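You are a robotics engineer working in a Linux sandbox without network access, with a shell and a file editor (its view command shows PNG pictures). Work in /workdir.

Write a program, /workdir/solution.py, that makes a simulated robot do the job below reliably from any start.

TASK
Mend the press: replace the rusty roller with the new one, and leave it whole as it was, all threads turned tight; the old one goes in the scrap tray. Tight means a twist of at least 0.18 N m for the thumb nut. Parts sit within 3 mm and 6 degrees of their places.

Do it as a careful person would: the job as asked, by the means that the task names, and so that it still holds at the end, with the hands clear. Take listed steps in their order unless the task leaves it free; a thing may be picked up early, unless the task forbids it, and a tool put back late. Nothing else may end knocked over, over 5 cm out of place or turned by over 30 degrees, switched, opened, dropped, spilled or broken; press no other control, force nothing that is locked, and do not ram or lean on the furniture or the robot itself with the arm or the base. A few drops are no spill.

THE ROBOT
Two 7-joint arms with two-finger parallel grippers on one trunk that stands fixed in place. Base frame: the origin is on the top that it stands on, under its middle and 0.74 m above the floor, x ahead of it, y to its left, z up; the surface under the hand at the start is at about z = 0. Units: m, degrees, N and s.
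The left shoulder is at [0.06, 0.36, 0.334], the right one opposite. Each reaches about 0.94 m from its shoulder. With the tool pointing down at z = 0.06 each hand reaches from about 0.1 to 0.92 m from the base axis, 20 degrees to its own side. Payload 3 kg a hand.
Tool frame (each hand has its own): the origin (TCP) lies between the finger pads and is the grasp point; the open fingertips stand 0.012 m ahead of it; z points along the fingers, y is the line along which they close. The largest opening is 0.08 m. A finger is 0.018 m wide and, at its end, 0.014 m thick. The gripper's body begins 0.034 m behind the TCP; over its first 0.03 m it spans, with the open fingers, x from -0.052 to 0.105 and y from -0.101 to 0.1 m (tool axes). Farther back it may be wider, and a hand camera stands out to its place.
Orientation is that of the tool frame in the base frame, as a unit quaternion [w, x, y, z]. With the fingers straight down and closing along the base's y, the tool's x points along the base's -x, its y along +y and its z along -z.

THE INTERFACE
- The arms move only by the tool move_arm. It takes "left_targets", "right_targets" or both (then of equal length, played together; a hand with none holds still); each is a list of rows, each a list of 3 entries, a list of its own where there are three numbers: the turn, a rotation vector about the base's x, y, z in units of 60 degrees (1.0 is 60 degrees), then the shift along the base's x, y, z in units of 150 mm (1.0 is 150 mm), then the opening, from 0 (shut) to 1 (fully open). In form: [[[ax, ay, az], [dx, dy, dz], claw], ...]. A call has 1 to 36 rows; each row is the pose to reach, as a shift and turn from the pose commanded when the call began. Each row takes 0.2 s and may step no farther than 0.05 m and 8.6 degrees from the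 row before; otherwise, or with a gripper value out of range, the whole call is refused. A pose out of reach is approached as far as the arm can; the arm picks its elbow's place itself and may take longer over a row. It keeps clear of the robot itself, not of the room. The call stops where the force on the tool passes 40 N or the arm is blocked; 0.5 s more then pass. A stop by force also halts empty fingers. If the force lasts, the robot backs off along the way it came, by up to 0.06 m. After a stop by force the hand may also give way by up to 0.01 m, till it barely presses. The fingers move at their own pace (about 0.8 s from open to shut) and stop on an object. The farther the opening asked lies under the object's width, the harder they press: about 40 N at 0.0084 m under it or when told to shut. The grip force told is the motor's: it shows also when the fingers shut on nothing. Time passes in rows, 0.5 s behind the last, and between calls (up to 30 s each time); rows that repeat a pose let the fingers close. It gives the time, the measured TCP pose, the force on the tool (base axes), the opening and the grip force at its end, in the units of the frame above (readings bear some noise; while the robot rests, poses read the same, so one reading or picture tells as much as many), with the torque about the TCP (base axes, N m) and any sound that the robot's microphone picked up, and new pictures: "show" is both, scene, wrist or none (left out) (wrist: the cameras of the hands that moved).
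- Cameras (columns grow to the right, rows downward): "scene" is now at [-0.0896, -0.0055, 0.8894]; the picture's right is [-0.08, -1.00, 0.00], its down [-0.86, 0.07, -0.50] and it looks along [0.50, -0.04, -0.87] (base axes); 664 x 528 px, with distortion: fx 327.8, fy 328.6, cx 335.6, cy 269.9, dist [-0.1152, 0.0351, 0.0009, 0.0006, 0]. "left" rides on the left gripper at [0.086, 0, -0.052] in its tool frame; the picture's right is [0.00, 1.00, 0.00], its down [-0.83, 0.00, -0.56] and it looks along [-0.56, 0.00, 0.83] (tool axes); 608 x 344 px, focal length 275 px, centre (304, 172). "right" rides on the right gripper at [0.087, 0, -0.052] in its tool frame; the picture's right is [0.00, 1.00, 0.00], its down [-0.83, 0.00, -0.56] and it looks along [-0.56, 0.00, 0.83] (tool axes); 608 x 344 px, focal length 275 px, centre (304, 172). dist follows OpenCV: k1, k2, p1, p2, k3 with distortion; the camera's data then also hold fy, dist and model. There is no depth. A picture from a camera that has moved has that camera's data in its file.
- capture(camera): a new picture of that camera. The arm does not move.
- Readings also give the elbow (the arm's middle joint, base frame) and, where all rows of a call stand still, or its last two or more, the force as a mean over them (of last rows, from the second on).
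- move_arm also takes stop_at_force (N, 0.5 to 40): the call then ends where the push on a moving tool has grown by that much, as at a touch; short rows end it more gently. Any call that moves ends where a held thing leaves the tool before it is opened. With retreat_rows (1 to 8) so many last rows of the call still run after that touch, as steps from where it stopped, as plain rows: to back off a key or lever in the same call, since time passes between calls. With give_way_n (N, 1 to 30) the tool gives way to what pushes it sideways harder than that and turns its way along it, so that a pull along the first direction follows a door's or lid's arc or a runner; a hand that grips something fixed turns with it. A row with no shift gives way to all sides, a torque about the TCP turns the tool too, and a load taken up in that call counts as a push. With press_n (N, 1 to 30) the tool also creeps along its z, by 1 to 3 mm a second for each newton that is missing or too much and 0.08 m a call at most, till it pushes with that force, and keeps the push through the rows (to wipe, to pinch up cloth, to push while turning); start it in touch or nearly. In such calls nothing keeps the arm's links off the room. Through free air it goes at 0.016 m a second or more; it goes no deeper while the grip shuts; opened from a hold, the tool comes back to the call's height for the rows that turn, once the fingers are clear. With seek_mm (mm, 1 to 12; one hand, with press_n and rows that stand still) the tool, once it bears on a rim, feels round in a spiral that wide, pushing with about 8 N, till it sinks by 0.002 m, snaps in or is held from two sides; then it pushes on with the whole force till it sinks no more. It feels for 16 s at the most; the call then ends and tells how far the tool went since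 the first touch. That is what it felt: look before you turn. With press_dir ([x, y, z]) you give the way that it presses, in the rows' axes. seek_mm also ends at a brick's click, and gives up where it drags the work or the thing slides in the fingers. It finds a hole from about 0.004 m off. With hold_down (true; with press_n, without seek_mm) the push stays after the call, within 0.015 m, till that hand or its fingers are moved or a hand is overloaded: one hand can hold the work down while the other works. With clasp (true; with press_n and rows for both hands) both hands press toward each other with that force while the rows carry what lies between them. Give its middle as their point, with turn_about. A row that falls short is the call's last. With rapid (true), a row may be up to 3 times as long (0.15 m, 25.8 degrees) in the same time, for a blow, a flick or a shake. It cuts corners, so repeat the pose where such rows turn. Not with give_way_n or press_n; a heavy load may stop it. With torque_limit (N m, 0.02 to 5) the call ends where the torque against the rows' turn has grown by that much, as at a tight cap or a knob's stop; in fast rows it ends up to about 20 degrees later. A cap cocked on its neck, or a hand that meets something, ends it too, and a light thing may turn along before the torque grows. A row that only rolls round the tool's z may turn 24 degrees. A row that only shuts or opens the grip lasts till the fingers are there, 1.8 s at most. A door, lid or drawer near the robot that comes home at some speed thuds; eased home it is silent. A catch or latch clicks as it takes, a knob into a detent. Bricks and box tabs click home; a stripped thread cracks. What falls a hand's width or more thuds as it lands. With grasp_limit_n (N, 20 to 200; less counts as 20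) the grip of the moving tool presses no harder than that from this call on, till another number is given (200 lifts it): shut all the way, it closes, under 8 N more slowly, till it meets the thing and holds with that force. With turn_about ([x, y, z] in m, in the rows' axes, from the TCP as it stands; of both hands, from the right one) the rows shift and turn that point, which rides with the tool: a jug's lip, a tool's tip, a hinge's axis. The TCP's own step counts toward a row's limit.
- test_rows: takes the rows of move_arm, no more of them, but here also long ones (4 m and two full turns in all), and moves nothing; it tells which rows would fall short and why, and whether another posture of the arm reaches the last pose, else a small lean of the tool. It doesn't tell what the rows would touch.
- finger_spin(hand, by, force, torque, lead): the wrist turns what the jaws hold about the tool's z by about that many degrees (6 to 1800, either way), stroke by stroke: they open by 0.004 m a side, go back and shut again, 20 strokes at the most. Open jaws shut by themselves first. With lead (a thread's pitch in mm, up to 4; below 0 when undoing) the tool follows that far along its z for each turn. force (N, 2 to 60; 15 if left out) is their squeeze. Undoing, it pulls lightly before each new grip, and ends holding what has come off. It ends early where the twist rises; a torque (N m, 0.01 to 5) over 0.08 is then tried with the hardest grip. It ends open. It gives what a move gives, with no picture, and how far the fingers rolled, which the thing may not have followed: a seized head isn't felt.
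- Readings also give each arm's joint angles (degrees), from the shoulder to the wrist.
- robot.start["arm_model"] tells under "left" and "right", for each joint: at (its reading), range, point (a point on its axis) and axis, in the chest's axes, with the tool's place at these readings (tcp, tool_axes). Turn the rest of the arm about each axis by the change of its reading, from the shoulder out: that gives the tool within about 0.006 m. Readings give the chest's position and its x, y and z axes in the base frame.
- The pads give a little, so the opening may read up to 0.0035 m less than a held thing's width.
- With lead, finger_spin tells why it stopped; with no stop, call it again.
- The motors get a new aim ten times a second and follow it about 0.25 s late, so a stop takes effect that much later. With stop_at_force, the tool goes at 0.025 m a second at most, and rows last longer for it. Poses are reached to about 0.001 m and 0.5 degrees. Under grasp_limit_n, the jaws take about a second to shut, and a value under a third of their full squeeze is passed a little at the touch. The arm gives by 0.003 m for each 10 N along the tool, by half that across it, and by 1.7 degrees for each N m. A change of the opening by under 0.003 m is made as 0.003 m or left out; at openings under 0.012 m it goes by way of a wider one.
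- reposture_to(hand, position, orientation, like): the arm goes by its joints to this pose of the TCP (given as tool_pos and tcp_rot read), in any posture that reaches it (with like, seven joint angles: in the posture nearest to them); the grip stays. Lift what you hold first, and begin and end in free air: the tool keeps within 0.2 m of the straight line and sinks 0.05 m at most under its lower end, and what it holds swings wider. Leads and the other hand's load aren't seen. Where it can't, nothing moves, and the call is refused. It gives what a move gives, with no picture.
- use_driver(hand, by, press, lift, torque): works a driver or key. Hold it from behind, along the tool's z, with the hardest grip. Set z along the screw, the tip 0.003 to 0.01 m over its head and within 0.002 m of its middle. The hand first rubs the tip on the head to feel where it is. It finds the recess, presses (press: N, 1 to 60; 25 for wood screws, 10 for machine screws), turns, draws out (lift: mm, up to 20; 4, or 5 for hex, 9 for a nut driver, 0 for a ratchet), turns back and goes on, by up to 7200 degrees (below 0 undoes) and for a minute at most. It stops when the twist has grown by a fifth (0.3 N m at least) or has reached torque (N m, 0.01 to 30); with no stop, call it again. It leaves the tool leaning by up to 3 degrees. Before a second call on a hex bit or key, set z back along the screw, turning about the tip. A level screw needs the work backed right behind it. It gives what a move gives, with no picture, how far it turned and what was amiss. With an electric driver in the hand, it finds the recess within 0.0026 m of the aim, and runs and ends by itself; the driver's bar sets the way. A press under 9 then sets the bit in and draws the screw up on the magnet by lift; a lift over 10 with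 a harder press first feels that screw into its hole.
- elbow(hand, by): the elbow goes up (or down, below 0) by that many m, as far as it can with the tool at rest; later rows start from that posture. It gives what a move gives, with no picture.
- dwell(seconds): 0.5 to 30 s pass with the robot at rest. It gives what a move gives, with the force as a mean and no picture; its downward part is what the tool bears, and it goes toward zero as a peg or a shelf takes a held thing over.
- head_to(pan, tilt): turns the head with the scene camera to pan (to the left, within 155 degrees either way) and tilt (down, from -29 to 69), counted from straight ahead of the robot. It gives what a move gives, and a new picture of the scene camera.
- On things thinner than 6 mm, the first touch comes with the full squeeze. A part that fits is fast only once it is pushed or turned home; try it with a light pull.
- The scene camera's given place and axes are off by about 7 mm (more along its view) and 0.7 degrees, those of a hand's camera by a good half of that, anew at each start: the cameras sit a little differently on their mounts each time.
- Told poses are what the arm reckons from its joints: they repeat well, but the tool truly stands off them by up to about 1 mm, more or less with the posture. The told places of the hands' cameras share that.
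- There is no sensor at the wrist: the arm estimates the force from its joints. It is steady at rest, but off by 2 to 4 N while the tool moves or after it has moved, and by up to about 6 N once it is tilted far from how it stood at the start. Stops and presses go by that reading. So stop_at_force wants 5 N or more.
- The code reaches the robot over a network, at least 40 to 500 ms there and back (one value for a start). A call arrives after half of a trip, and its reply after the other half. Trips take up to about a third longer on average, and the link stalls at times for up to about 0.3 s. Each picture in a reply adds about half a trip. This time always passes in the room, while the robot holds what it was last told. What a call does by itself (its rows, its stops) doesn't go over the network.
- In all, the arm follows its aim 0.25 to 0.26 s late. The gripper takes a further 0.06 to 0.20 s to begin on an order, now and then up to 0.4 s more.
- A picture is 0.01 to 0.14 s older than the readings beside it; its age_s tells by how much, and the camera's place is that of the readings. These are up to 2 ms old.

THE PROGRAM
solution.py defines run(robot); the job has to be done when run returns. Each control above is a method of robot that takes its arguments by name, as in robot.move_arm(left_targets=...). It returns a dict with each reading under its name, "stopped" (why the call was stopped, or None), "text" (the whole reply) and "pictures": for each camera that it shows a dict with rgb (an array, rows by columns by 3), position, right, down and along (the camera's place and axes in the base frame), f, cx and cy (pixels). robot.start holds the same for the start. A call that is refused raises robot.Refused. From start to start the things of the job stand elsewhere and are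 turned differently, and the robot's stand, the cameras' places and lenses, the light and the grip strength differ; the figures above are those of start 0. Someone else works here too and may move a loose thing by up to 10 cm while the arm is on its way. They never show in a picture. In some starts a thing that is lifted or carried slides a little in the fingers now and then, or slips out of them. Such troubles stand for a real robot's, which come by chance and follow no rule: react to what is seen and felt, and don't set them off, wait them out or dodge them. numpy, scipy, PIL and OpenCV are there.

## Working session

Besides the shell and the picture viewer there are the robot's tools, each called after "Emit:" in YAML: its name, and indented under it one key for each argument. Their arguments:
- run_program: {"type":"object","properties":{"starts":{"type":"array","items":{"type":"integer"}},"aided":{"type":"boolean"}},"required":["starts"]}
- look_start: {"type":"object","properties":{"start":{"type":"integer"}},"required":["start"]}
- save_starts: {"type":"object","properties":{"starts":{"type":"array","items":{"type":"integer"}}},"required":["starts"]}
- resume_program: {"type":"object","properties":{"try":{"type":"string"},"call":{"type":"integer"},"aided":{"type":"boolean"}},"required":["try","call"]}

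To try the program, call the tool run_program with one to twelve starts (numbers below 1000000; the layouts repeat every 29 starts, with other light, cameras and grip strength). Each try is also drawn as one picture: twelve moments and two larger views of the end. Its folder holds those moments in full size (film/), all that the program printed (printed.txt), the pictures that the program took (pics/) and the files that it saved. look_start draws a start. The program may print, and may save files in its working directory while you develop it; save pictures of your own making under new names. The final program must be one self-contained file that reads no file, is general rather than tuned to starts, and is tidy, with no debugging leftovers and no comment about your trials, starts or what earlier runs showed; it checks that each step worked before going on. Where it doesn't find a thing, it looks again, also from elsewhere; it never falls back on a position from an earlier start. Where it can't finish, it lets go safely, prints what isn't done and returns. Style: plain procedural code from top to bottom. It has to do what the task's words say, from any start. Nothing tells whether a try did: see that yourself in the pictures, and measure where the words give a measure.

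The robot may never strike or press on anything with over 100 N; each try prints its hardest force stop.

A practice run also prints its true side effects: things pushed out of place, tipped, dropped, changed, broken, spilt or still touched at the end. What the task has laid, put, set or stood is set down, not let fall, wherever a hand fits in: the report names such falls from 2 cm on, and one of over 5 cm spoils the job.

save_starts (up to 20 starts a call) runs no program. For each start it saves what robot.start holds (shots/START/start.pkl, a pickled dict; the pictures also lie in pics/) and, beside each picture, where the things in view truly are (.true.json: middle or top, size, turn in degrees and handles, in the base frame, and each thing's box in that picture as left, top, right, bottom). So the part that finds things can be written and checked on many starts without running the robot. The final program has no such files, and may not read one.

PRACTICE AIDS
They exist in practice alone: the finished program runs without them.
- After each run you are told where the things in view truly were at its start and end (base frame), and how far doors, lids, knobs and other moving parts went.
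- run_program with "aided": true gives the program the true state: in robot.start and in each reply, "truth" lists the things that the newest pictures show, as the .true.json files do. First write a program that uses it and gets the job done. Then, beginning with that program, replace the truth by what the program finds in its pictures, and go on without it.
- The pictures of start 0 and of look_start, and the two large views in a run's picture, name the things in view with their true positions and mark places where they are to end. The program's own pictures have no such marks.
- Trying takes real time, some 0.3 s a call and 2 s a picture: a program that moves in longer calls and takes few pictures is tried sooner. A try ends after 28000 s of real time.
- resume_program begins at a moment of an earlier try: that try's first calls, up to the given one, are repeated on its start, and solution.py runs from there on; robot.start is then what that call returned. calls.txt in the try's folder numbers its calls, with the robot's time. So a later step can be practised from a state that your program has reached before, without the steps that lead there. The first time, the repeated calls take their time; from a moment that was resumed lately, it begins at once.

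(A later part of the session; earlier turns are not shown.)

```bash
cd /workdir && cat src/a_head.py src/b_vision.py
```

```text
"""Mend the die press: take it apart, change the roller, and put it together again.

Every thing is modelled by boxes and rods. The hand cameras find a thing by its colours and fit
its edges; the arms take it, carry it, feel it into its seat and look whether it sits there.
Lengths are in metres and angles in radians, except where a name or a comment says otherwise.
"""
from types import SimpleNamespace

import cv2
import numpy as np
from scipy.spatial.transform import Rotation

MM, DEG = 0.001, np.pi / 180
X, Y, Z = np.eye(3)
TEAL, RED, YELLOW, RUST, WHITE, STEEL, BLACK, WOOD, OTHER = range(9)
SIDES = {'right': -1, 'left': 1}
MAT = 9 * MM        # thickness of the mat on the table
CELL = 4 * MM       # grid of the table's map
HOVER = 0.06        # height from which a thing is looked at before it is taken
GAPE = 15 * MM      # by how much the fingers open wider than a thing that they go round
TIGHT = 0.3         # N m

# By how much three shifts and three turns may be off.
FLAT = np.array([4 * MM, 4 * MM, 0, 0, 0, 4 * DEG])
FREE = np.array([4 * MM] * 3 + [6 * DEG] * 3)
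HELD = np.array([1.5 * MM, 0.5 * MM, 3 * MM, 0.5 * DEG, 3 * DEG, 0.5 * DEG])
MOUNT = np.array([5 * MM] * 3 + [0.6 * DEG] * 3)

inv, norm = np.linalg.inv, np.linalg.norm
job = SimpleNamespace()


class Setback(Exception):
    """A step did not work, but it can be begun again."""


class GiveUp(Exception):
    """The job cannot be finished."""


# ---------------------------------------------------------------- geometry

def pose(place=(0, 0, 0), turn=(0, 0, 0)):
    """The 4 x 4 matrix (or stack of them) for a place and a rotation vector."""
    place, turn = np.broadcast_arrays(np.array(place, float), np.array(turn, float))
    out = np.zeros(place.shape[:-1] + (4, 4))
    out[..., :3, :3] = Rotation.from_rotvec(turn.copy()).as_matrix()
    out[..., :3, 3], out[..., 3, 3] = place, 1
    return out


def nudged(start, shift=(0, 0, 0), turn=(0, 0, 0)):
    """A pose shifted, and turned about its own origin, in base axes."""
    out = pose(turn=turn) @ start
    out[..., :3, 3] = start[..., :3, 3] + shift
    return out


def apply(frame, points):
    """Points carried by a pose, or by each of a stack of poses."""
    return points @ frame[..., :3, :3].swapaxes(-1, -2) + (frame[:, None, :3, 3] if frame.ndim > 2 else frame[:3, 3])


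def between(first, second):
    """The shift and the rotation vector that lead from one pose to another."""
    turn = Rotation.from_matrix(second[:3, :3] @ first[:3, :3].T).as_rotvec()
    return second[:3, 3] - first[:3, 3], turn


def box(colour, x, y, z):
    """A solid from three ranges in millimetres."""
    low, high = np.array([x, y, z], float).T * MM
    return colour, (low + high) / 2, abs(high - low) / 2, None


def rod(colour, axis, middle, radius, half_length):
    """A cylinder along one of the axes, in millimetres."""
    half = np.where(np.arange(3) == axis, half_length, radius) * MM
    return colour, np.array(middle) * MM, half, axis


def within(solids, points, margin=0.0):
    """Which of the points lie inside the solids, grown by the margin."""
    found = np.zeros(len(points), bool)
    for _, middle, half, axis in solids:
        off = points - middle
        inside = (abs(off) < half + margin).all(1)
        if axis is not None:
            inside &= norm(np.delete(off, axis, 1), axis=1) < half[axis - 1] + margin
        found |= inside
    return found


def cast(things, origins, rays, shrink=0.0):
    """How far along each ray the first solid lies, and its colour."""
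    origins, rays = np.broadcast_arrays(origins, rays)
    depth, colours = np.full(len(rays), np.inf), np.full(len(rays), OTHER)
    lengths = norm(rays, axis=1)
    for thing in things:
        aside = norm(np.cross(apply(thing.pose, thing.middle) - origins, rays), axis=1)
        near = np.flatnonzero(aside < thing.radius * lengths)
        start, ray = apply(inv(thing.pose), origins[near]), rays[near] @ thing.pose[:3, :3] + 1e-12
        for colour, middle, half, axis in thing.solids:
            half, off = half - shrink, start - middle
            one, two = (-half - off) / ray, (half - off) / ray
            enter, leave = np.minimum(one, two).max(1), np.maximum(one, two).min(1)
            if axis is not None:
                off, flat = np.delete(off, axis, 1), np.delete(ray, axis, 1)
                a, b = (flat * flat).sum(1), (off * flat).sum(1)
                root = b * b - a * ((off * off).sum(1) - half[axis - 1] ** 2)
                enter = np.maximum(enter, (-b - np.sqrt(abs(root))) / a)
                leave = np.where(root > 0, np.minimum(leave, (-b + np.sqrt(abs(root))) / a), -1)
            hit = (leave > enter) & (enter > 0) & (enter < depth[near])
            depth[near[hit]], colours[near[hit]] = enter[hit], colour
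    return depth, colours


def spread(half, spacing):
    """Evenly spaced values between -half and half, as a column."""
    count = max(2, int(2 * half / spacing))
    return ((np.arange(count) + 0.5) * 2 / count - 1)[:, None] * half


def creases(solids, spacing):
    """Points on the sharp edges of joined solids, and the edges' directions there."""
    axes, rows = np.eye(3), []
    for _, middle, half, axis in solids:
        for k in range(3) if axis is None else [axis]:
            u, v, w = axes[k - 2], axes[k - 1], axes[k]
            for a in (-1, 1):
                if axis is None:
                    run = middle + spread(0.9 * half[k], spacing) * w
                    rows += [np.broadcast_arrays(run + (a * u + b * v) * half, w, a * u, b * v)
                             for b in (-1, 1)]
                else:
                    angle = spread(np.pi, min(0.8, spacing / half[k - 1]))
                    out = np.cos(angle) * u + np.sin(angle) * v
                    rows += [np.broadcast_arrays(middle + (out + a * w) * half, np.cross(w, out), out, a * w)]
    points, along, one, two = (np.vstack(column) for column in zip(*rows))
    beyond, left, right = (within(solids, points + 0.2 * MM * way) for way in (one + two, one - two, two - one))
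    sharp = np.where(beyond, left != right, left == right)
    return points[sharp], along[sharp]


def skin(thing, spacing):
    """Points on a thing as seen from its six sides, the side that each faces, and its colour."""
    rows = []
    for k in range(3):
        first, second = (spread(thing.half[k - i], spacing) * np.eye(3)[k - i] for i in (1, 2))
        sheet = (first[:, None] + second).reshape(-1, 3) + thing.middle
        for side in (np.eye(3)[k], -np.eye(3)[k]):
            depth, colours = cast([thing], sheet + side, -side)
            hit = depth < np.inf
            rows.append((sheet[hit] + (1 - depth[hit, None]) * side, np.tile(side, (hit.sum(), 1)), colours[hit]))
    columns = [np.concatenate(column) for column in zip(*rows)]
    order = np.random.default_rng(0).permutation(len(columns[0]))
    return [column[order] for column in columns]


def shape(solids, at=np.eye(4)):
    """Solids with a pose and their bounds."""
    low = np.min([middle - half for _, middle, half, _ in solids], 0)
    high = np.max([middle + half for _, middle, half, _ in solids], 0)
    return SimpleNamespace(solids=solids, pose=at, middle=(low + high) / 2, half=(high - low) / 2,
                           radius=norm(high - low) / 2)


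def model(name, solids, round_about=None, **traits):
    """A thing that can be looked for. Its pose is None while it is unseen or sits on the press.

    round_about is the axis of a round thing; twins are the turns after which it looks the same.
    """
    thing = shape(solids, None)
    thing.name, thing.round_about, thing.lost, thing.seated = name, round_about, False, False
    thing.creases = creases(solids, 1.2 * MM + thing.radius / 25)
    thing.skin = skin(shape(solids), thing.radius / 8)
    thing.twins = pose(turn=[0 * Z, np.pi * Z])
    if round_about is not None:
        spins = pose(turn=np.arange(360)[:, None] * DEG * np.eye(3)[round_about])
        thing.twins = (thing.twins[:, None] @ spins).reshape(-1, 4, 4)
    vars(thing).update({'faces': 1, **traits})
    return thing


def centre(thing):
    return apply(thing.pose, thing.middle)


def nearest(thing, place, like):
    """Of the poses in which a thing looks the same as at place, the one that is turned most like another."""
    options = place @ thing.twins
    return options[np.einsum('nij,ij->n', options[:, :3, :3], like[:3, :3]).argmax()]


def apart(thing, first, second):
    """By how much two poses of a thing differ at its far ends."""
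    shift, turn = between(first, nearest(thing, second, first))
    return norm(shift) + thing.radius * norm(turn)


# ---------------------------------------------------------------- the things of the job

def part(name, solids, seat, grip, jaws, width, rim, entry=0, faces=6, **traits):
    """A removable part, in millimetres and degrees.

    seat: its place on the press. grip, jaws: the height on it where the tool centre goes, and the
    hand's turn there. width: how wide it is between the fingers. rim: how far over its seat it can
    first touch the press on its way down. entry: how far over its seat it comes to rest unscrewed.
    faces: on how many sides it can lie.
    """
    return model(name, solids, seat=pose(np.array(seat) * MM), grip=grip * MM, jaws=jaws * DEG, width=width * MM,
                 rim=rim * MM, entry=entry * MM, faces=faces, **traits)


def roller(name, colour):
    solids = [rod(colour, 1, (0, 0, 0), 15.9, 46.5), rod(STEEL, 1, (0, 0, 0), 10, 52.3),
              rod(STEEL, 1, (0, 0, 0), 7.3, 68.8)]
    return part(name, solids, (0, 0, 93), 3, 90, 32, 40, faces=1, round_about=1)


def press_model():
    """The press with the parts that sit on it."""
    solids = [box(TEAL, (-60, 60), (-74.5, 74.5), (0, 11.5)), rod(STEEL, 1, (0, 0, 56), 15.7, 50),
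              rod(STEEL, 1, (0, -76, 56), 4, 9), box(STEEL, (-6, 6), (-89, -84), (20, 62)),
              rod(WHITE, 1, (0, -105, 26), 7, 14)]
    for s in (-1, 1):
        solids += [box(TEAL, (-32, 32), (53 * s, 67 * s), (11.5, 85.5)),
                   box(TEAL, (8, 32), (53 * s, 67 * s), (85.5, 122)),
                   box(TEAL, (-32, -8), (53 * s, 67 * s), (85.5, 122)),
                   box(WHITE, (18 * s, 58 * s), (-53, 53), (68, 71)),
                   rod(STEEL, 2, (20 * s, 60 * s, 133), 3, 11)]
    solids += [(colour, middle + thing.seat[:3, 3], half, axis)
               for thing in job.parts if thing.seated for colour, middle, half, axis in thing.solids]
    return model('press', solids)


def make_things():
    cover = [box(TEAL, (-37.5, 37.5), (-77.5, 77.5), (0, 32)), box(WHITE, (-7, 7), (-27.5, 27.5), (32, 50))]
    plate = [box(WHITE, (-32, 32), (-72, 72), (0, 8)), box(BLACK, (-6.5, 6.5), (-18.5, 18.5), (8, 26))]
    nut = [rod(RED, 2, (0, 0, 10), 13.3, 6), rod(STEEL, 2, (0, 0, 2), 7, 2)]
    block = [box(YELLOW, (-7.5, 7.5), (-7.5, 7.5), (0, 22))]
    block += [box(YELLOW, (-12, 12), (7.5 * s, 10.3 * s), (5.5, 22)) for s in (-1, 1)]
    tray = [box(YELLOW, (-40, 40), (-90, 90), (0, 4))]
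    tray += [box(YELLOW, (37 * s, 40 * s), (-90, 90), (4, 28)) for s in (-1, 1)]
    tray += [box(YELLOW, (-37, 37), (87 * s, 90 * s), (4, 28)) for s in (-1, 1)]
    job.cover = part('cover', cover, (0, 0, 122), 46, 90, 14, 25, seated=True)
    job.plate = part('top plate', plate, (0, 0, 122.5), 21.5, 90, 14, 22, seated=True)
    job.nuts = [part(f'{side} thumb nut', nut, (20 * s, 60 * s, 130), 16, 90, 27, 14, entry=6, round_about=2,
                     seated=True) for side, s in SIDES.items()]
    job.blocks = [part(f'{side} bearing block', block, (0, 60 * s, 100), 23, 0, 21, 23, seated=True)
                  for side, s in SIDES.items()]
    job.old, job.new = roller('rusty roller', RUST), roller('new roller', STEEL)
    job.old.seated = True
    job.parts = [job.cover, job.plate, *job.nuts, *job.blocks, job.old, job.new]
    job.press, job.tray = press_model(), model('scrap tray', tray)


def set_seated(thing, seated):
    """Makes a part a piece of the press, or a thing of its own again."""
    thing.seated, thing.pose = seated, None if seated else job.press.pose @ thing.seat
    vars(job.press).update(vars(press_model()), pose=job.press.pose)


def known(*besides):
    """The loose things whose places are known."""
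    return [thing for thing in [job.press, job.tray, *job.parts]
            if thing.pose is not None and not any(thing is other for other in besides)]


def fingers(tool, gap):
    """The two fingers, as far as they can hide something from the hand's camera."""
    g = gap / 2 / MM
    pads = [box(BLACK, (-11, 11), (g * s, (g + 16) * s), (-40, 13)) for s in (-1, 1)]
    links = [box(WHITE, (-12, 12), ((g + 8) * s, (g + 40) * s), (-50, -4)) for s in (-1, 1)]
    return shape(pads + links, tool)


def hand_points(gap):
    """Points on the fingers, the gripper's body and its camera, in the tool frame."""
    g = gap / 2 / MM
    solids = [box(OTHER, (-52, 40), (-101, 101), (-100, -34)), box(OTHER, (40, 108), (-30, 30), (-75, -34))]
    for s in (-1, 1):
        solids += [box(OTHER, (-9, 9), (g * s, (g + 14) * s), (-10, 12)),
                   box(OTHER, (-10, 10), (g * s, (g + 26) * s), (-34, -10))]
    grids = [np.meshgrid(*(np.linspace(-h, h, int(h / 0.006) + 2) for h in half[:2]), [-half[2], half[2]])
             for _, _, half, _ in solids]
    return np.vstack([solid[1] + np.reshape(grid, (3, -1)).T for solid, grid in zip(solids, grids)])


# ---------------------------------------------------------------- seeing

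def ramp(values, zero, one):
    return np.clip((values - zero) / (one - zero), 0, 1)


def colour_maps(image):
    """For each pixel and colour, from 0 to 1, how well they match. Light counts from that of the mat."""
    light = image.max(2)
    plain = light - image.min(2) < 0.19 * light
    mat = np.clip(np.median(np.r_[light[plain & (light < 95)], 60]), 35, 85)
    white = np.median(np.vstack([image[plain & (light > 1.7 * mat)], np.ones(3)]), 0)
    hue, strength, light = cv2.split(cv2.cvtColor(np.float32(image * white.mean() / white / mat), cv2.COLOR_RGB2HSV))
    teal, red, yellow, rust, wood = (ramp(abs((hue - middle + 180) % 360 - 180), width + 4, width - 4)
                                     for middle, width in ((178, 26), (355, 13), (42, 15), (18, 11), (38, 18)))
    return np.dstack([teal * ramp(strength, 0.25, 0.4), red * ramp(strength, 0.35, 0.5),
                      yellow * ramp(strength, 0.5, 0.62), rust * ramp(strength, 0.25, 0.4),
                      ramp(strength, 0.24, 0.16) * ramp(light, 1.2, 1.6),
                      ramp(strength, 0.3, 0.18) * (0.35 + 0.65 * ramp(light, 1.15, 1.5)),
                      ramp(strength, 0.45, 0.3) * ramp(light, 1.75, 1.35),
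                      wood * ramp(strength, 0.18, 0.26) * ramp(light, 1.1, 1.5), np.zeros_like(hue)])


def make_view(picture, hand, tool, gap):
    image = cv2.GaussianBlur(picture['rgb'].astype(np.float32), (0, 0), 0.7)
< truncated 10 characters > pose(picture['position'])
    told[:3, :3] = np.array([picture['right'], picture['down'], picture['along']]).T
    return SimpleNamespace(image=image, colours=colour_maps(image), told=told, hand=hand, f=picture['f'],
                           centre=np.array([picture['cx'], picture['cy']]) - 0.5,
                           size=np.array(image.shape[1::-1]), fingers=fingers(tool, gap))


def camera(view):
    """The camera's pose: as told, and corrected for how it sits on its mount."""
    return view.told @ job.mounts[view.hand]


def project(view, points):
    """The pixels of points, their depths, and which of them lie in the picture."""
    local = apply(inv(camera(view)), points)
    pixels = local[..., :2] / np.maximum(local[..., 2:], MM) * view.f + view.centre
    return pixels, local[..., 2], ((pixels > 2) & (pixels < view.size - 3)).all(-1)


def sight(view, pixels):
    """The camera's place, and the rays through pixels, one unit deep."""
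    eye = camera(view)
    return eye[:3, 3], np.c_[(pixels - view.centre) / view.f, np.ones(len(pixels))] @ eye[:3, :3].T


def sample(image, pixels):
    """Interpolated values at a two-dimensional array of pixels."""
    pixels = pixels.astype(np.float32)
    return cv2.remap(image, pixels[..., 0], pixels[..., 1], cv2.INTER_LINEAR, borderMode=cv2.BORDER_REPLICATE)


def unhidden(view, points, others):
    eye = camera(view)[:3, 3]
    return project(view, points)[2] & (cast(others + [view.fingers], eye, points - eye, 0.3 * MM)[0] > 1)


def outline(thing, eye):
    """Points on a thing's sharp edges and on the flanks of its rods, and the edges' directions."""
    rows, eye = [thing.creases], apply(inv(thing.pose), eye)
    for _, middle, half, axis in thing.solids:
        if axis is not None:
            along = np.eye(3)[axis]
            toward = (eye - middle) * (1 - along)
            lean = min(1, half[axis - 1] / norm(toward))
            for side in (-1, 1):
                out = (lean * toward + side * np.sqrt(1 - lean ** 2) * np.cross(along, toward)) / norm(toward)
                points = middle + out * half + spread(0.9 * half[axis], 3 * MM) * along
                points = points[~within(thing.solids, points + 0.2 * MM * out)]
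                rows.append((points, np.tile(along, (len(points), 1))))
    points, along = (np.vstack(column) for column in zip(*rows))
    return apply(thing.pose, points), along @ thing.pose[:3, :3].T


def find_edges(view, thing, reach):
    """Looks for each visible edge point of a thing within reach pixels of where it should be."""
    scene = known(thing) + [thing]
    points, along = outline(thing, camera(view)[:3, 3])
    seen = unhidden(view, points, scene)
    if seen.sum() < 4:
        return None
    points, pixels = points[seen], project(view, points[seen])[0]
    run = project(view, points + 0.1 * MM * along[seen])[0] - pixels
    run /= norm(run, axis=1)[:, None] + 1e-12
    across = run[:, ::-1] * (1, -1)
    steps = np.arange(-reach - 2, reach + 2.1, 0.5)
    lines = pixels[:, None] + steps[:, None] * across[:, None]
    profile = np.mean([sample(view.image, lines + k * run[:, None]) for k in (-1.5, 0, 1.5)], 0)
    slope = norm(profile[:, 5:-3] - profile[:, 3:-5], axis=2)
    contrast = slope / (profile[:, 4:-4].mean(2) + 30)
    index = np.arange(len(points))
    maps = view.colours[tuple(np.clip(lines.round().astype(int), 0, view.size - 1).T[::-1])].transpose(1, 0, 2)
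    before, after = (cast(scene + [view.fingers], *sight(view, pixels + k * across))[1] for k in (-1.5, 1.5))
    fitting = 1.0
    for part_of_line, own, facing in ((maps[:, :-8], before, after), (maps[:, 8:], after, before)):
        fitting = fitting * np.where(own[:, None] == OTHER, 1 - part_of_line[index, :, facing],
                                     part_of_line[index, :, own])
    merit = contrast / (contrast + 0.1) * (0.4 + 0.6 * fitting)
    peaks = (slope[:, 1:-1] >= slope[:, :-2]) * (slope[:, 1:-1] > slope[:, 2:])
    best = (merit[:, 1:-1] * peaks * np.exp(-(steps[5:-5] / reach) ** 2)).argmax(1) + 1
    low, peak, high = (slope[index, best + k] for k in (-1, 0, 1))
    offset = steps[best + 4] + 0.25 * np.clip((low - high) / np.minimum(low - 2 * peak + high, -1e-6), -1, 1)
    weight = peaks.any(1) * ramp(contrast[index, best], 0.025, 0.1) * (0.4 + 0.6 * fitting[index, best])
    return SimpleNamespace(points=points, pixels=pixels, across=across, merit=merit, offset=offset,
                           weight=weight, border=before != after)


def vote(views, thing, slack, axes):
    """Moves a thing to that of many poses nearby where its edges meet those in the pictures best."""
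    start = thing.pose
    for scale, reach in ((1.2, 30), (0.4, 14), (0.15, 8)):
        poses, votes, count = scatter(thing.pose, slack * scale, 1500, axes), 0, 1
        for view in views:
            edges = find_edges(view, thing, reach)
            if edges is not None:
                own = apply(inv(thing.pose), edges.points)
                pixels = project(view, apply(poses, own))[0]
                steps = (((pixels - edges.pixels) * edges.across).sum(2) + reach) * 2
                merit = cv2.blur(edges.merit, (reach // 4 * 2 - 1, 1))
                votes += merit[np.arange(len(own)), np.clip(steps.round().astype(int), 0, 4 * reach)].sum(1)
                count += len(own)
        turns = Rotation.from_matrix(poses[:, :3, :3] @ start[:3, :3].T).as_rotvec()
        strain = np.c_[(poses[:, :3, 3] - start[:3, 3]) @ axes, turns @ axes] / (slack + 1e-6)
        thing.pose = poses[np.argmax(votes / count - 0.008 * (strain ** 2).sum(1))]


def fit(views, things, slack, axes=np.eye(3), mount_slack=None, reaches=(4, 3, 2)):
    """Moves things, and with mount_slack the camera on its mount, till the edges agree.

    slack tells by how much each of three shifts and three turns, in the given axes, may be off.
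    """
    slack = np.r_[np.tile(slack, len(things)), np.zeros(6) if mount_slack is None else mount_slack]
    total = np.zeros(len(slack))
    for reach in reaches:
        rows, offsets, weights = [np.zeros((0, len(slack)))], [[]], [[]]
        for view in views:
            eye = camera(view)
            for k, thing in enumerate(things):
                edges = find_edges(view, thing, reach)
                if edges is None:
                    continue
                local = apply(inv(eye), edges.points)
                pull = np.c_[edges.across, -(edges.across * local[:, :2]).sum(1) / local[:, 2]] * view.f / local[:, 2:]
                push = pull @ eye[:3, :3].T
                row = np.zeros((len(local), len(slack)))
                row[:, 6 * k:6 * k + 6] = np.c_[push @ axes, np.cross(edges.points - thing.pose[:3, 3], push) @ axes]
                row[:, -6:] = -np.c_[pull, np.cross(local, pull)]
                rows.append(row * slack), offsets.append(edges.offset), weights.append(edges.weight)
        rows, offsets, weights = np.vstack(rows), np.concatenate(offsets), np.concatenate(weights)
        step = np.zeros(len(slack))
        for width in np.geomspace(reach, reach / 4, 8):
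            weighted = rows.T * weights / (1 + ((offsets - rows @ step) / width) ** 2)
            step = np.linalg.solve(weighted @ rows + np.eye(len(slack)), weighted @ offsets - total)
        total += step
        moves = (step * slack).reshape(-1, 2, 3)
        for thing, (shift, turn) in zip(things, moves):
            thing.pose = nudged(thing.pose, axes @ shift, axes @ turn)
        job.mounts[views[0].hand] = job.mounts[views[0].hand] @ pose(*moves[-1])


def agreement(views, thing):
    """From 0 to 1, how well the pictures show the thing where it is thought to be."""
    inner = apply(thing.pose, thing.middle + thing.half / 2 * [[1, 1, 0], [1, -1, 0], [-1, 1, 0], [-1, -1, 0]])
    if any(within(other.solids, apply(inv(other.pose), inner)).sum() > 2 for other in known(thing)):
        return 0
    sums = np.full(5, 1e-9)
    for view in views:
        points, sides, colours = thing.skin
        points = apply(thing.pose, points)
        area = np.maximum(0, ((camera(view)[:3, 3] - points) * (sides @ thing.pose[:3, :3].T)).sum(1))
        seen = unhidden(view, points, known(thing) + [thing])
        column, row = project(view, points[seen])[0].round().astype(int).T
        sums[:3] += area.sum(), area[seen].sum(), area[seen] @ view.colours[row, column, colours[seen]]
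        edges = find_edges(view, thing, 3)
        if edges is not None:
            count = np.where(edges.border, 1, 0.3)
            sums[3:] += count.sum(), count @ (ramp(edges.weight, 0, 0.6) * ramp(abs(edges.offset), 1.8, 0.8))
    whole, visible, coloured, expected, found = sums
    return ramp(visible / whole, 0.03, 0.12) * ramp(coloured / visible, 0.2, 0.75) * found / expected


def evidence(view, thing):
    """Per pixel and colour, how much better the thing explains it than what else is known there."""
    pixels = np.dstack(np.meshgrid(*(np.arange(0, n, 2) for n in view.size)))
    depth, behind = cast(known(thing) + [view.fingers], *sight(view, pixels.reshape(-1, 2)))
    maps = view.colours[::2, ::2]
    behind = behind.reshape(maps.shape[:2] + (1,))
    explained = np.take_along_axis(maps, behind, 2)
    width = int(thing.radius * view.f / camera(view)[2, 3]) + 6
    around = cv2.blur(maps * (behind == OTHER), (width, width))
    return maps - np.maximum(explained, 0.3 + 0.5 * around), depth.reshape(maps.shape[:2])


def rate(thing, poses, views, proofs, count):
    """How much of the pictures each of many poses of a thing would explain."""
    points, sides, colours = (column[:count] for column in thing.skin)
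    scores = np.zeros(len(poses))
    for view, (gain, depth) in zip(views, proofs):
        for k in range(0, len(poses), 2000):
            local = (inv(camera(view)) @ poses[k:k + 2000]).astype(np.float32)
            x, y, z = (local[:, :3, :3] @ points.T.astype(np.float32) + local[:, :3, 3:]).transpose(1, 0, 2)
            z = np.maximum(z, MM)
            eye = -np.einsum('nji,nj->ni', local[:, :3, :3], local[:, :3, 3])
            area = np.maximum(0, eye @ sides.T - (points * sides).sum(1)) / norm(eye, axis=1)[:, None]
            column, row = (((w / z * view.f + c) / 2).round().astype(int) for w, c in zip((x, y), view.centre))
            seen = (column >= 0) & (column < depth.shape[1]) & (row >= 0) & (row < depth.shape[0])
            column, row = column * seen, row * seen
            scores[k:k + 2000] += (area * seen * (z < depth[row, column] + 3 * MM) * gain[row, column, colours]).sum(1)
    return scores


def settle(views, thing, slack, axes=np.eye(3)):
    """Refines a pose that is nearly right, and gives its agreement."""
    vote(views, thing, slack, axes)
    fit(views, [thing], slack, axes)
    return agreement(views, thing)


def search(views, thing, guesses, slack, tries=5):
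    """Refines the most telling of many guessed poses. Leaves the best one and gives its agreement."""
    proofs = [evidence(view, thing) for view in views]
    scores, best, best_pose = rate(thing, guesses, views, proofs, 90), -1, None
    for _ in range(tries):
        first = thing.pose = guesses[scores.argmax()]
        for scale in (1.5, 1, 0.5):
            near = scatter(thing.pose, FLAT * scale, 150)
            thing.pose = near[rate(thing, near, views, proofs, 400).argmax()]
        quality = settle(views, thing, slack)
        if quality > best:
            best, best_pose = quality, thing.pose
        alike = np.einsum('nij,ij->n', guesses[:, :3, :3], first[:3, :3]) > 2.7
        scores[alike & (norm(guesses[:, :3, 3] - first[:3, 3], axis=1) < thing.radius / 2)] = -np.inf
    thing.pose = best_pose
    return best


def scatter(start, slack, count, axes=np.eye(3)):
    """A pose, followed by random ones around it."""
    moves = job.random.normal(size=(count, 6)) * slack
    moves[0] = 0
    return nudged(start, moves[:, :3] @ axes.T, moves[:, 3:] @ axes.T)


def lying(thing, place, reach, count):
    """Random poses near a place, of a thing that rests on one of its faces: on the mat, or on something."""
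    rests = pose(turn=np.array([0 * X, 2 * X, X, -X, Y, -Y]) * 90 * DEG)
    face = job.random.integers(thing.faces, size=count) * job.random.integers(2, size=count)
    poses = pose(turn=job.random.uniform(-np.pi, np.pi, (count, 1)) * Z) @ rests[face]
    middles = np.c_[place[:2] + job.random.uniform(-reach, reach, (count, 2)), np.ones(count)]
    ground, below = on_map(job.floor, middles), 1 - cast(known(thing), middles, -Z)[0]
    middles[:, 2] = np.where(job.random.random(count) < 0.7, np.maximum(below, ground), ground)
    poses[:, :3, 3] = middles + (abs(poses[:, 2, :3]) @ thing.half)[:, None] * Z - poses[:, :3, :3] @ thing.middle
    return poses


# ---------------------------------------------------------------- the map of the table

def blank_map():
    job.cells = np.mgrid[-0.2:1.0:CELL, -0.9:0.9:CELL, 0:1][..., 0].transpose(1, 2, 0)
    job.bare, job.open = np.zeros((2, *job.cells.shape[:2]), bool)
    job.floor = job.clutter = np.full(job.cells.shape[:2], MAT)


def on_map(layer, points):
    index = ((points[..., :2] - job.cells[0, 0, :2]) / CELL).round().astype(int)
    index = np.clip(index, 0, np.array(layer.shape) - 1)
    return layer[index[..., 0], index[..., 1]]


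def depth_in(region):
    """For each cell of a region, how far it lies from the region's edge."""
    return cv2.distanceTransform(np.uint8(region), cv2.DIST_L2, 5) * CELL


def map_table(views):
    """Notes where the pictures show bare mat or table. Whatever covers the rest may be steep and tall."""
    ground = job.press.pose[2, 3]
    points = job.cells.reshape(-1, 3) + ground * Z
    for view in views:
        seen = np.flatnonzero(unhidden(view, points, known()))
        column, row = project(view, points[seen])[0].round().astype(int).T
        job.bare.flat[seen] = view.colours[row, column, BLACK] > 0.7
        job.open.flat[seen] |= view.colours[row, column, WOOD] > 0.6
    _, labels = cv2.connectedComponents(np.uint8(depth_in(job.bare | (tops() > -np.inf)) > 2 * CELL))
    corners = cv2.boxPoints(cv2.minAreaRect(cv2.findNonZero(np.uint8(labels == on_map(labels, centre(job.press))))))
    mat = depth_in(cv2.fillConvexPoly(np.ones(labels.shape, np.uint8), np.int32(corners.round()), 0)) <= 2 * CELL
    job.bare &= mat
    job.floor = np.where(mat, ground, ground - MAT)
    job.clutter = job.floor + np.clip(2 * (depth_in(~(mat | job.open)) - CELL), 0, 0.26)


def tops(*besides):
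    """For each cell, the height of the known thing that stands there."""
    return 1 - cast(known(*besides), job.cells.reshape(-1, 3) + Z, -Z)[0].reshape(job.cells.shape[:2])


def skyline(*besides):
    return np.maximum(tops(*besides), job.clutter)


def clash(tools, gap, heights):
    """For each of a stack of tool poses, how deep the hand would reach into what stands on the table."""
    points = apply(tools, hand_points(gap))
    return (on_map(heights, points) - points[..., 2]).max(1)
```

```bash
cd /workdir && cat src/c_motion.py src/d_look.py
```

```text
# ---------------------------------------------------------------- moving

def call(control, **arguments):
    """Works a control that gives readings. Tells why it stopped, if it did."""
    try:
        job.reply = getattr(job.robot, control)(**arguments)
    except job.robot.Refused as refusal:
        raise Setback(f'{control} was refused: {refusal}')
    return job.reply['stopped']


def reading(name):
    return job.reply[f'{job.hand}_{name}']


def measured():
    w, x, y, z = reading('tcp_rot')
    return pose(reading('tool_pos'), Rotation.from_quat([x, y, z, w]).as_rotvec())


def aim(place, yaw=0.0, pitch=0.0):
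    """A tool pose with the fingers down, leaning about the line of the jaws and turned about the vertical."""
    return pose(place, yaw * Z) @ pose(turn=(np.pi + pitch) * Y)


def from_shoulder(place, hand):
    return place[..., :2] - job.reply['chest position'][:2] - job.arms[hand]['point'][0][:2]


def in_range(place, hand):
    distance = norm(from_shoulder(place, hand), axis=-1)
    return (distance > 0.29) & (distance < 0.8)


def easy_yaw(place):
    """The hand's turn at which the wrist stands in the middle of its range."""
    away = from_shoulder(place, job.hand)
    return np.arctan2(away[..., 1], away[..., 0]) - np.mean(job.arms[job.hand]['range'][6]) * DEG


def wrap(angle):
    return (angle + np.pi) % (2 * np.pi) - np.pi


def twist(tool):
    """How far a pose turns the wrist from the middle of its range."""
    return wrap(np.arctan2(-tool[..., 0, 1], tool[..., 1, 1]) - easy_yaw(tool[..., :3, 3]))


def wound():
    """How far the wrist stands from the middle of its range."""
    return (np.mean(job.arms[job.hand]['range'][6]) - reading('joint angles')[6]) * DEG


def course(goal):
    """The shift, lean and turn about the vertical that lead to a pose within the wrist's range."""
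    winding = wrap(wound() + twist(goal) - twist(job.tool)) - wound()
    swing = winding + wrap(easy_yaw(goal[:3, 3]) - easy_yaw(job.tool[:3, 3]))
    return *between(job.tool, nudged(goal, turn=-swing * Z)), swing


def part_way(start, way, shares):
    shift, lean, swing = way
    return [nudged(nudged(start, share * shift, share * lean), turn=share * swing * Z) for share in shares]


def targets(path):
    """Tool poses as the rows of a call."""
    return {f'{job.hand}_targets': [[(turn / (60 * DEG)).tolist(), (shift / 0.15).tolist(), job.opening / 0.08]
                                    for shift, turn in (between(job.tool, tool) for tool in path)]}


def reachable(goal):
    rows = targets(part_way(job.tool, course(goal), (0.25, 0.5, 0.75, 1)))
    return 'fall short' not in job.robot.test_rows(**rows)['text']


def move(path, **options):
    """Plays tool poses and keeps track of the commanded pose and of the held thing. Tells if it touched."""
    way = path[-1][:3, 3] - job.tool[:3, 3]
    stopped = call('move_arm', **targets(path), **options) or ''
    shift, turn = between(path[-1], measured())
    if 'as much as was asked' in stopped:
        job.tool = nudged(path[-1], way * (shift @ way) / (way @ way))
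    elif stopped or norm(shift) > 4 * MM or norm(turn) > 3 * DEG:
        job.tool = measured()
    else:
        job.tool = nudged(path[-1], 0.25 * shift, 0.25 * turn)
    if job.held:
        thing = job.held
        thing.pose = measured() @ job.hold
        if 'left the tool' in stopped or reading('finger_gap') < 0.5 * job.span:
            job.held, thing.lost = None, True
            raise Setback(f'the {thing.name} slipped out of the fingers')
    if 'out of reach' in job.reply['text']:
        job.tool, job.cramped = measured(), True
        raise Setback('the arm fell short')
    if stopped and 'stop_at_force' not in options:
        raise Setback(f'the hand met something: {stopped}')
    return bool(stopped)


def line(goal):
    """Goes straight to a pose through free air, starting and ending softly."""
    start, way = job.tool, course(goal)
    rows = 1.5 * max(norm(way[0]) / (0.035 if job.held else 0.047), (norm(way[1]) + abs(way[2])) / (8.2 * DEG))
    legs = int(rows / 27) + 1
    times = np.linspace(0, 1, int(rows / legs) + 3)[1:]
    for leg in range(legs):
        move(part_way(start, way, (leg + times ** 2 * (3 - 2 * times)) / legs))


def touch(shift, force=6, pace=3 * MM):
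    """Shifts the hand slowly till it meets something. Tells whether it did."""
    legs = int(norm(shift) / pace / 35) + 1
    shares = np.linspace(0, 1, int(norm(shift) / pace / legs) + 2)[1:, None] / legs
    return any(move([nudged(job.tool, step) for step in shares * shift], stop_at_force=force) for _ in range(legs))


def hang(tool):
    """How far the fingers or the held thing reach below the tool centre."""
    if not job.held:
        return 0.015
    return max(0.015, tool[2, 3] - apply(tool @ job.hold, job.held.creases[0])[:, 2].min())


def travel(goal):
    """Goes up, across over all that is known to stand in the way, and down."""
    start, way = job.tool, goal[:2, 3] - job.tool[:2, 3]
    if norm(way) > 0.01 or norm(between(start, goal)[1]) > 8 * DEG:
        level = max(start[2, 3], goal[2, 3], 0 if job.held else 0.22)
        for thing in known(job.held):
            off = centre(thing)[:2] - start[:2, 3]
            if norm(off - way * np.clip(off @ way / (way @ way + 1e-9), 0, 1)) < thing.radius + 0.1:
                top = centre(thing)[2] + abs(thing.pose[2, :3]) @ thing.half
                level = max(level, top + max(hang(start), hang(goal)) + 0.015)
        for corner in (start, goal):
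            if corner[2, 3] < level - 3 * MM:
                line(nudged(corner, (level - corner[2, 3]) * Z))
    line(goal)


def set_jaws(opening):
    job.opening = opening
    move([job.tool] * 3)


def spin(degrees, lead, **options):
    """Turns a thumb nut in strokes that keep the wrist off its stops. Tells why it stopped, if it did."""
    line(nudged(job.tool, turn=(-wound() - np.sign(degrees) * 15 * DEG) * Z))
    stopped = call('finger_spin', hand=job.hand, by=degrees, lead=lead, **options) or ''
    job.tool, job.opening = measured(), reading('finger_gap')
    return stopped


def take_hand(hand):
    job.hand = hand
    job.tool, job.opening = measured(), min(0.08, reading('finger_gap'))


def unwind():
    """Brings a cramped arm back to the posture that it had at the start, high over the table."""
    line(nudged(job.tool, max(0, 0.28 - job.tool[2, 3]) * Z, -np.clip(wound(), -0.3, 0.3) * Z))
    x, y, z, w = Rotation.from_matrix(aim(0 * Z)[:3, :3]).as_quat()
    call('reposture_to', hand=job.hand, position=[0.45, 0.25 * SIDES[job.hand], 0.4], orientation=[w, x, y, z],
         like=job.arms[job.hand]['at'])
    job.tool, job.cramped = measured(), False


def rest():
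    """Takes the hand in use out of the way."""
    travel(aim((0.35, 0.55 * SIDES[job.hand], 0.4)))


# ---------------------------------------------------------------- looking for things

def look():
    picture = job.robot.capture(camera=job.hand)['pictures'][job.hand]
    return make_view(picture, job.hand, measured(), reading('finger_gap'))


def look_at(target, stands):
    """Pictures of a place from stands (turn of the wrist and lean in degrees, distance), or from near them."""
    views, heights = [], cv2.dilate(skyline(job.held), np.ones((9, 9)))
    if not job.held:
        job.opening = 0.08
    for turn, pitch, distance in stands:
        turns = sorted(range(-135, 136, 15), key=lambda other: abs(other - turn))
        for farther, other in ((farther, other) for farther in (0, 0.07, 0.14) for other in turns[:9]):
            tool = aim(target, easy_yaw(target) + other * DEG, pitch * DEG)
            tool = tool @ pose(-np.array([0.086, 0, -0.052]) - (distance + farther) * np.array([-0.56, 0, 0.83]))
            free = clash(tool[None], 0.08, heights)[0] < -hang(tool)
            if free and abs(twist(tool)) < 140 * DEG and reachable(tool):
                travel(tool)
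                views.append(look())
                break
    if not views:
        raise Setback('the hand cannot get a view')
    return views


def teal_places(picture):
    """Where the largest teal patches of a scene picture lie, taken at half the press's height."""
    image = cv2.GaussianBlur(picture['rgb'].astype(np.float32), (0, 0), 0.7)
    _, _, stats, middles = cv2.connectedComponentsWithStats(np.uint8(colour_maps(image)[..., TEAL] > 0.5))
    lens = np.array([[picture['f'], 0, picture['cx']], [0, picture.get('fy', picture['f']), picture['cy']], Z])
    places = []
    for k in 1 + np.argsort(-stats[1:, cv2.CC_STAT_AREA])[:2]:
        right, down = cv2.undistortPoints(middles[k].reshape(1, 1, 2), lens, picture.get('dist')).ravel()
        ray = right * picture['right'] + down * picture['down'] + picture['along']
        place = picture['position'] + ray * (0.11 - picture['position'][2]) / ray[2]
        if ray[2] < 0 and in_range(place, job.hand):
            places.append(place)
    return places


def calibrate(place):
    """Finds the press near a place, and from it how the hand's camera sits. Gives the pictures if that worked."""
    press, former, mount = job.press, job.press.pose, job.mounts[job.hand]
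    views = look_at(place * (1, 1, 0) + (press.middle[2] + 0.06) * Z,
                    [(-90, 0, 0.2), (0, -20, 0.22), (0, 30, 0.26), (90, 0, 0.2)])
    search(views[:1], press, lying(press, place, 0.07, 15000), 2 * FLAT)
    first, places = press.pose, []
    for view in views:
        search([view], press, scatter(first, FLAT * (3, 3, 0, 0, 0, 0.6), 600), FLAT, tries=1)
        places.append(press.pose[:3, 3])
    press.pose = nudged(first, np.mean(places, 0) - first[:3, 3])
    fit(views, [press], FLAT + (0, 0, MM, 0, 0, 0), mount_slack=MOUNT, reaches=(20, 14, 10, 7, 5))
    fit(views, [press], FLAT + (0, 0, MM, 0, 0, 0), mount_slack=MOUNT, reaches=(4, 3, 2, 2))
    if former is not None:
        press.pose = nearest(press, press.pose, former)
    if len(views) > 2 and min(agreement([view], press) for view in views) > 0.4:
        return views
    press.pose, job.mounts[job.hand] = former, mount
    return None


def find_press():
    """Looks round with the head for the press, then measures it with the hand's camera."""
    for pan, tilt in ((0, 62), (0, 62), (30, 55), (-30, 55), (0, 40)):
        call('head_to', pan=pan, tilt=tilt)
        for place in teal_places(job.reply['pictures']['scene']):
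            views = calibrate(place)
            if views:
                return views
        rest()
    raise GiveUp('the press is nowhere to be seen')


def use_hand_for(*places):
    """Changes to the other hand if only that reaches the places."""
    other, = set(SIDES) - {job.hand}
    if all(in_range(place[:3, 3], job.hand) for place in places):
        return
    if all(in_range(place[:3, 3], other) for place in places) or not in_range(places[0][:3, 3], job.hand):
        rest()
        take_hand(other)
        if not calibrate(job.press.pose[:3, 3]):
            rest()
            find_press()


def find(thing):
    """Looks for a thing where it was last, then all over the table, and measures it from two sides."""
    last = job.press.pose if thing.pose is None else thing.pose
    slack = FLAT if thing is job.press else FREE
    around = [(0, -0.2), (0, 0.2), (-0.15, 0), (0.15, 0), (0.1, -0.45), (0, 0.45), (0.25, -0.25)]
    places = [last[:3, 3]] * 2 + [apply(job.press.pose, np.array([u, v, 0])) for u, v in around] + [last[:3, 3]]
    for k, place in enumerate(places):
        place = place * (1, 1, 0) + 0.04 * Z
        views = look_at(place, [(60 * (-1) ** k, 20, 0.34 - 0.04 * (k % 2))])
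        guesses = lying(thing, place, 0.16 if k == 0 else 0.27, 40000)
        if hasattr(thing, 'seat'):
            raised = pose(np.linspace(0, thing.rim, 8)[:, None] * Z)
            guesses = np.vstack([guesses, raised @ job.press.pose @ thing.seat])
        if search(views, thing, guesses, slack, tries=8) > 0.2:
            views = look_at(centre(thing), [(side, 5, 0.15 + thing.radius) for side in (-75, 75)])
            guesses = np.vstack([lying(thing, centre(thing), 0.03, 8000), scatter(thing.pose, slack, 300)])
            search(views, thing, guesses, slack, tries=10)
            fit(views, [thing], slack)
            if agreement(views, thing) > 0.42:
                thing.pose, thing.lost = nearest(thing, thing.pose, last), False
                return
        thing.pose = last
    raise GiveUp(f'the {thing.name} is nowhere to be seen')


def still_there(thing, view):
    """Brings a resting thing's pose up to date, and tells whether it lay where it was thought to lie."""
    before = thing.pose
    quality, settled = settle([view], thing, FLAT), thing.pose
    guesses = scatter(before, np.array([0.05, 0.05, 0, 0, 0, 15 * DEG]), 5000)
    if search([view], thing, guesses, FLAT, tries=3) < max(0.4, quality + 0.08):
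        thing.pose = settled if quality > 0.4 else before
        if quality > 0.4 and apart(thing, before, settled) < 8 * MM:
            return True
    thing.pose = nearest(thing, thing.pose, before)
    find(thing)
    return False


def check_hold(view, ignore=0.0):
    """Measures how the held thing sits in the fingers; a change under ignore is taken for noise."""
    thing, tool = job.held, measured()
    for slack in (HELD, 2.5 * HELD):
        thing.pose = tool @ job.hold
        if settle([view], thing, slack, tool[:3, :3]) > 0.4:
            if apart(thing, tool @ job.hold, thing.pose) > ignore:
                job.hold = inv(tool) @ thing.pose
            break
    thing.pose = tool @ job.hold


def survey():
    """Finds the press, the scrap tray and the new roller, and maps the free places around them."""
    views = find_press()
    wide = [view for side in (-0.2, 0.2) for view in look_at(apply(job.press.pose, side * Y), [(0, 25, 0.4)])]
    either_way, qualities = job.press.pose @ job.press.twins, []
    for job.press.pose in either_way:
        qualities.append(agreement(wide, job.press))
    job.press.pose = either_way[np.argmax(qualities)]
    map_table(views + wide)
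    for thing in (job.tray, job.new):
        guesses = lying(thing, job.press.pose[:3, 3], 0.36, 100000)
        on_mat = on_map(depth_in(job.floor == job.floor.max()), guesses[:, :3, 3]) > thing.half[0] + 2 * CELL
        if search(wide, thing, guesses[on_mat], FLAT, tries=8) < 0.4:
            thing.pose = None
            find(thing)
        thing.pose = nearest(thing, thing.pose, job.press.pose)
```

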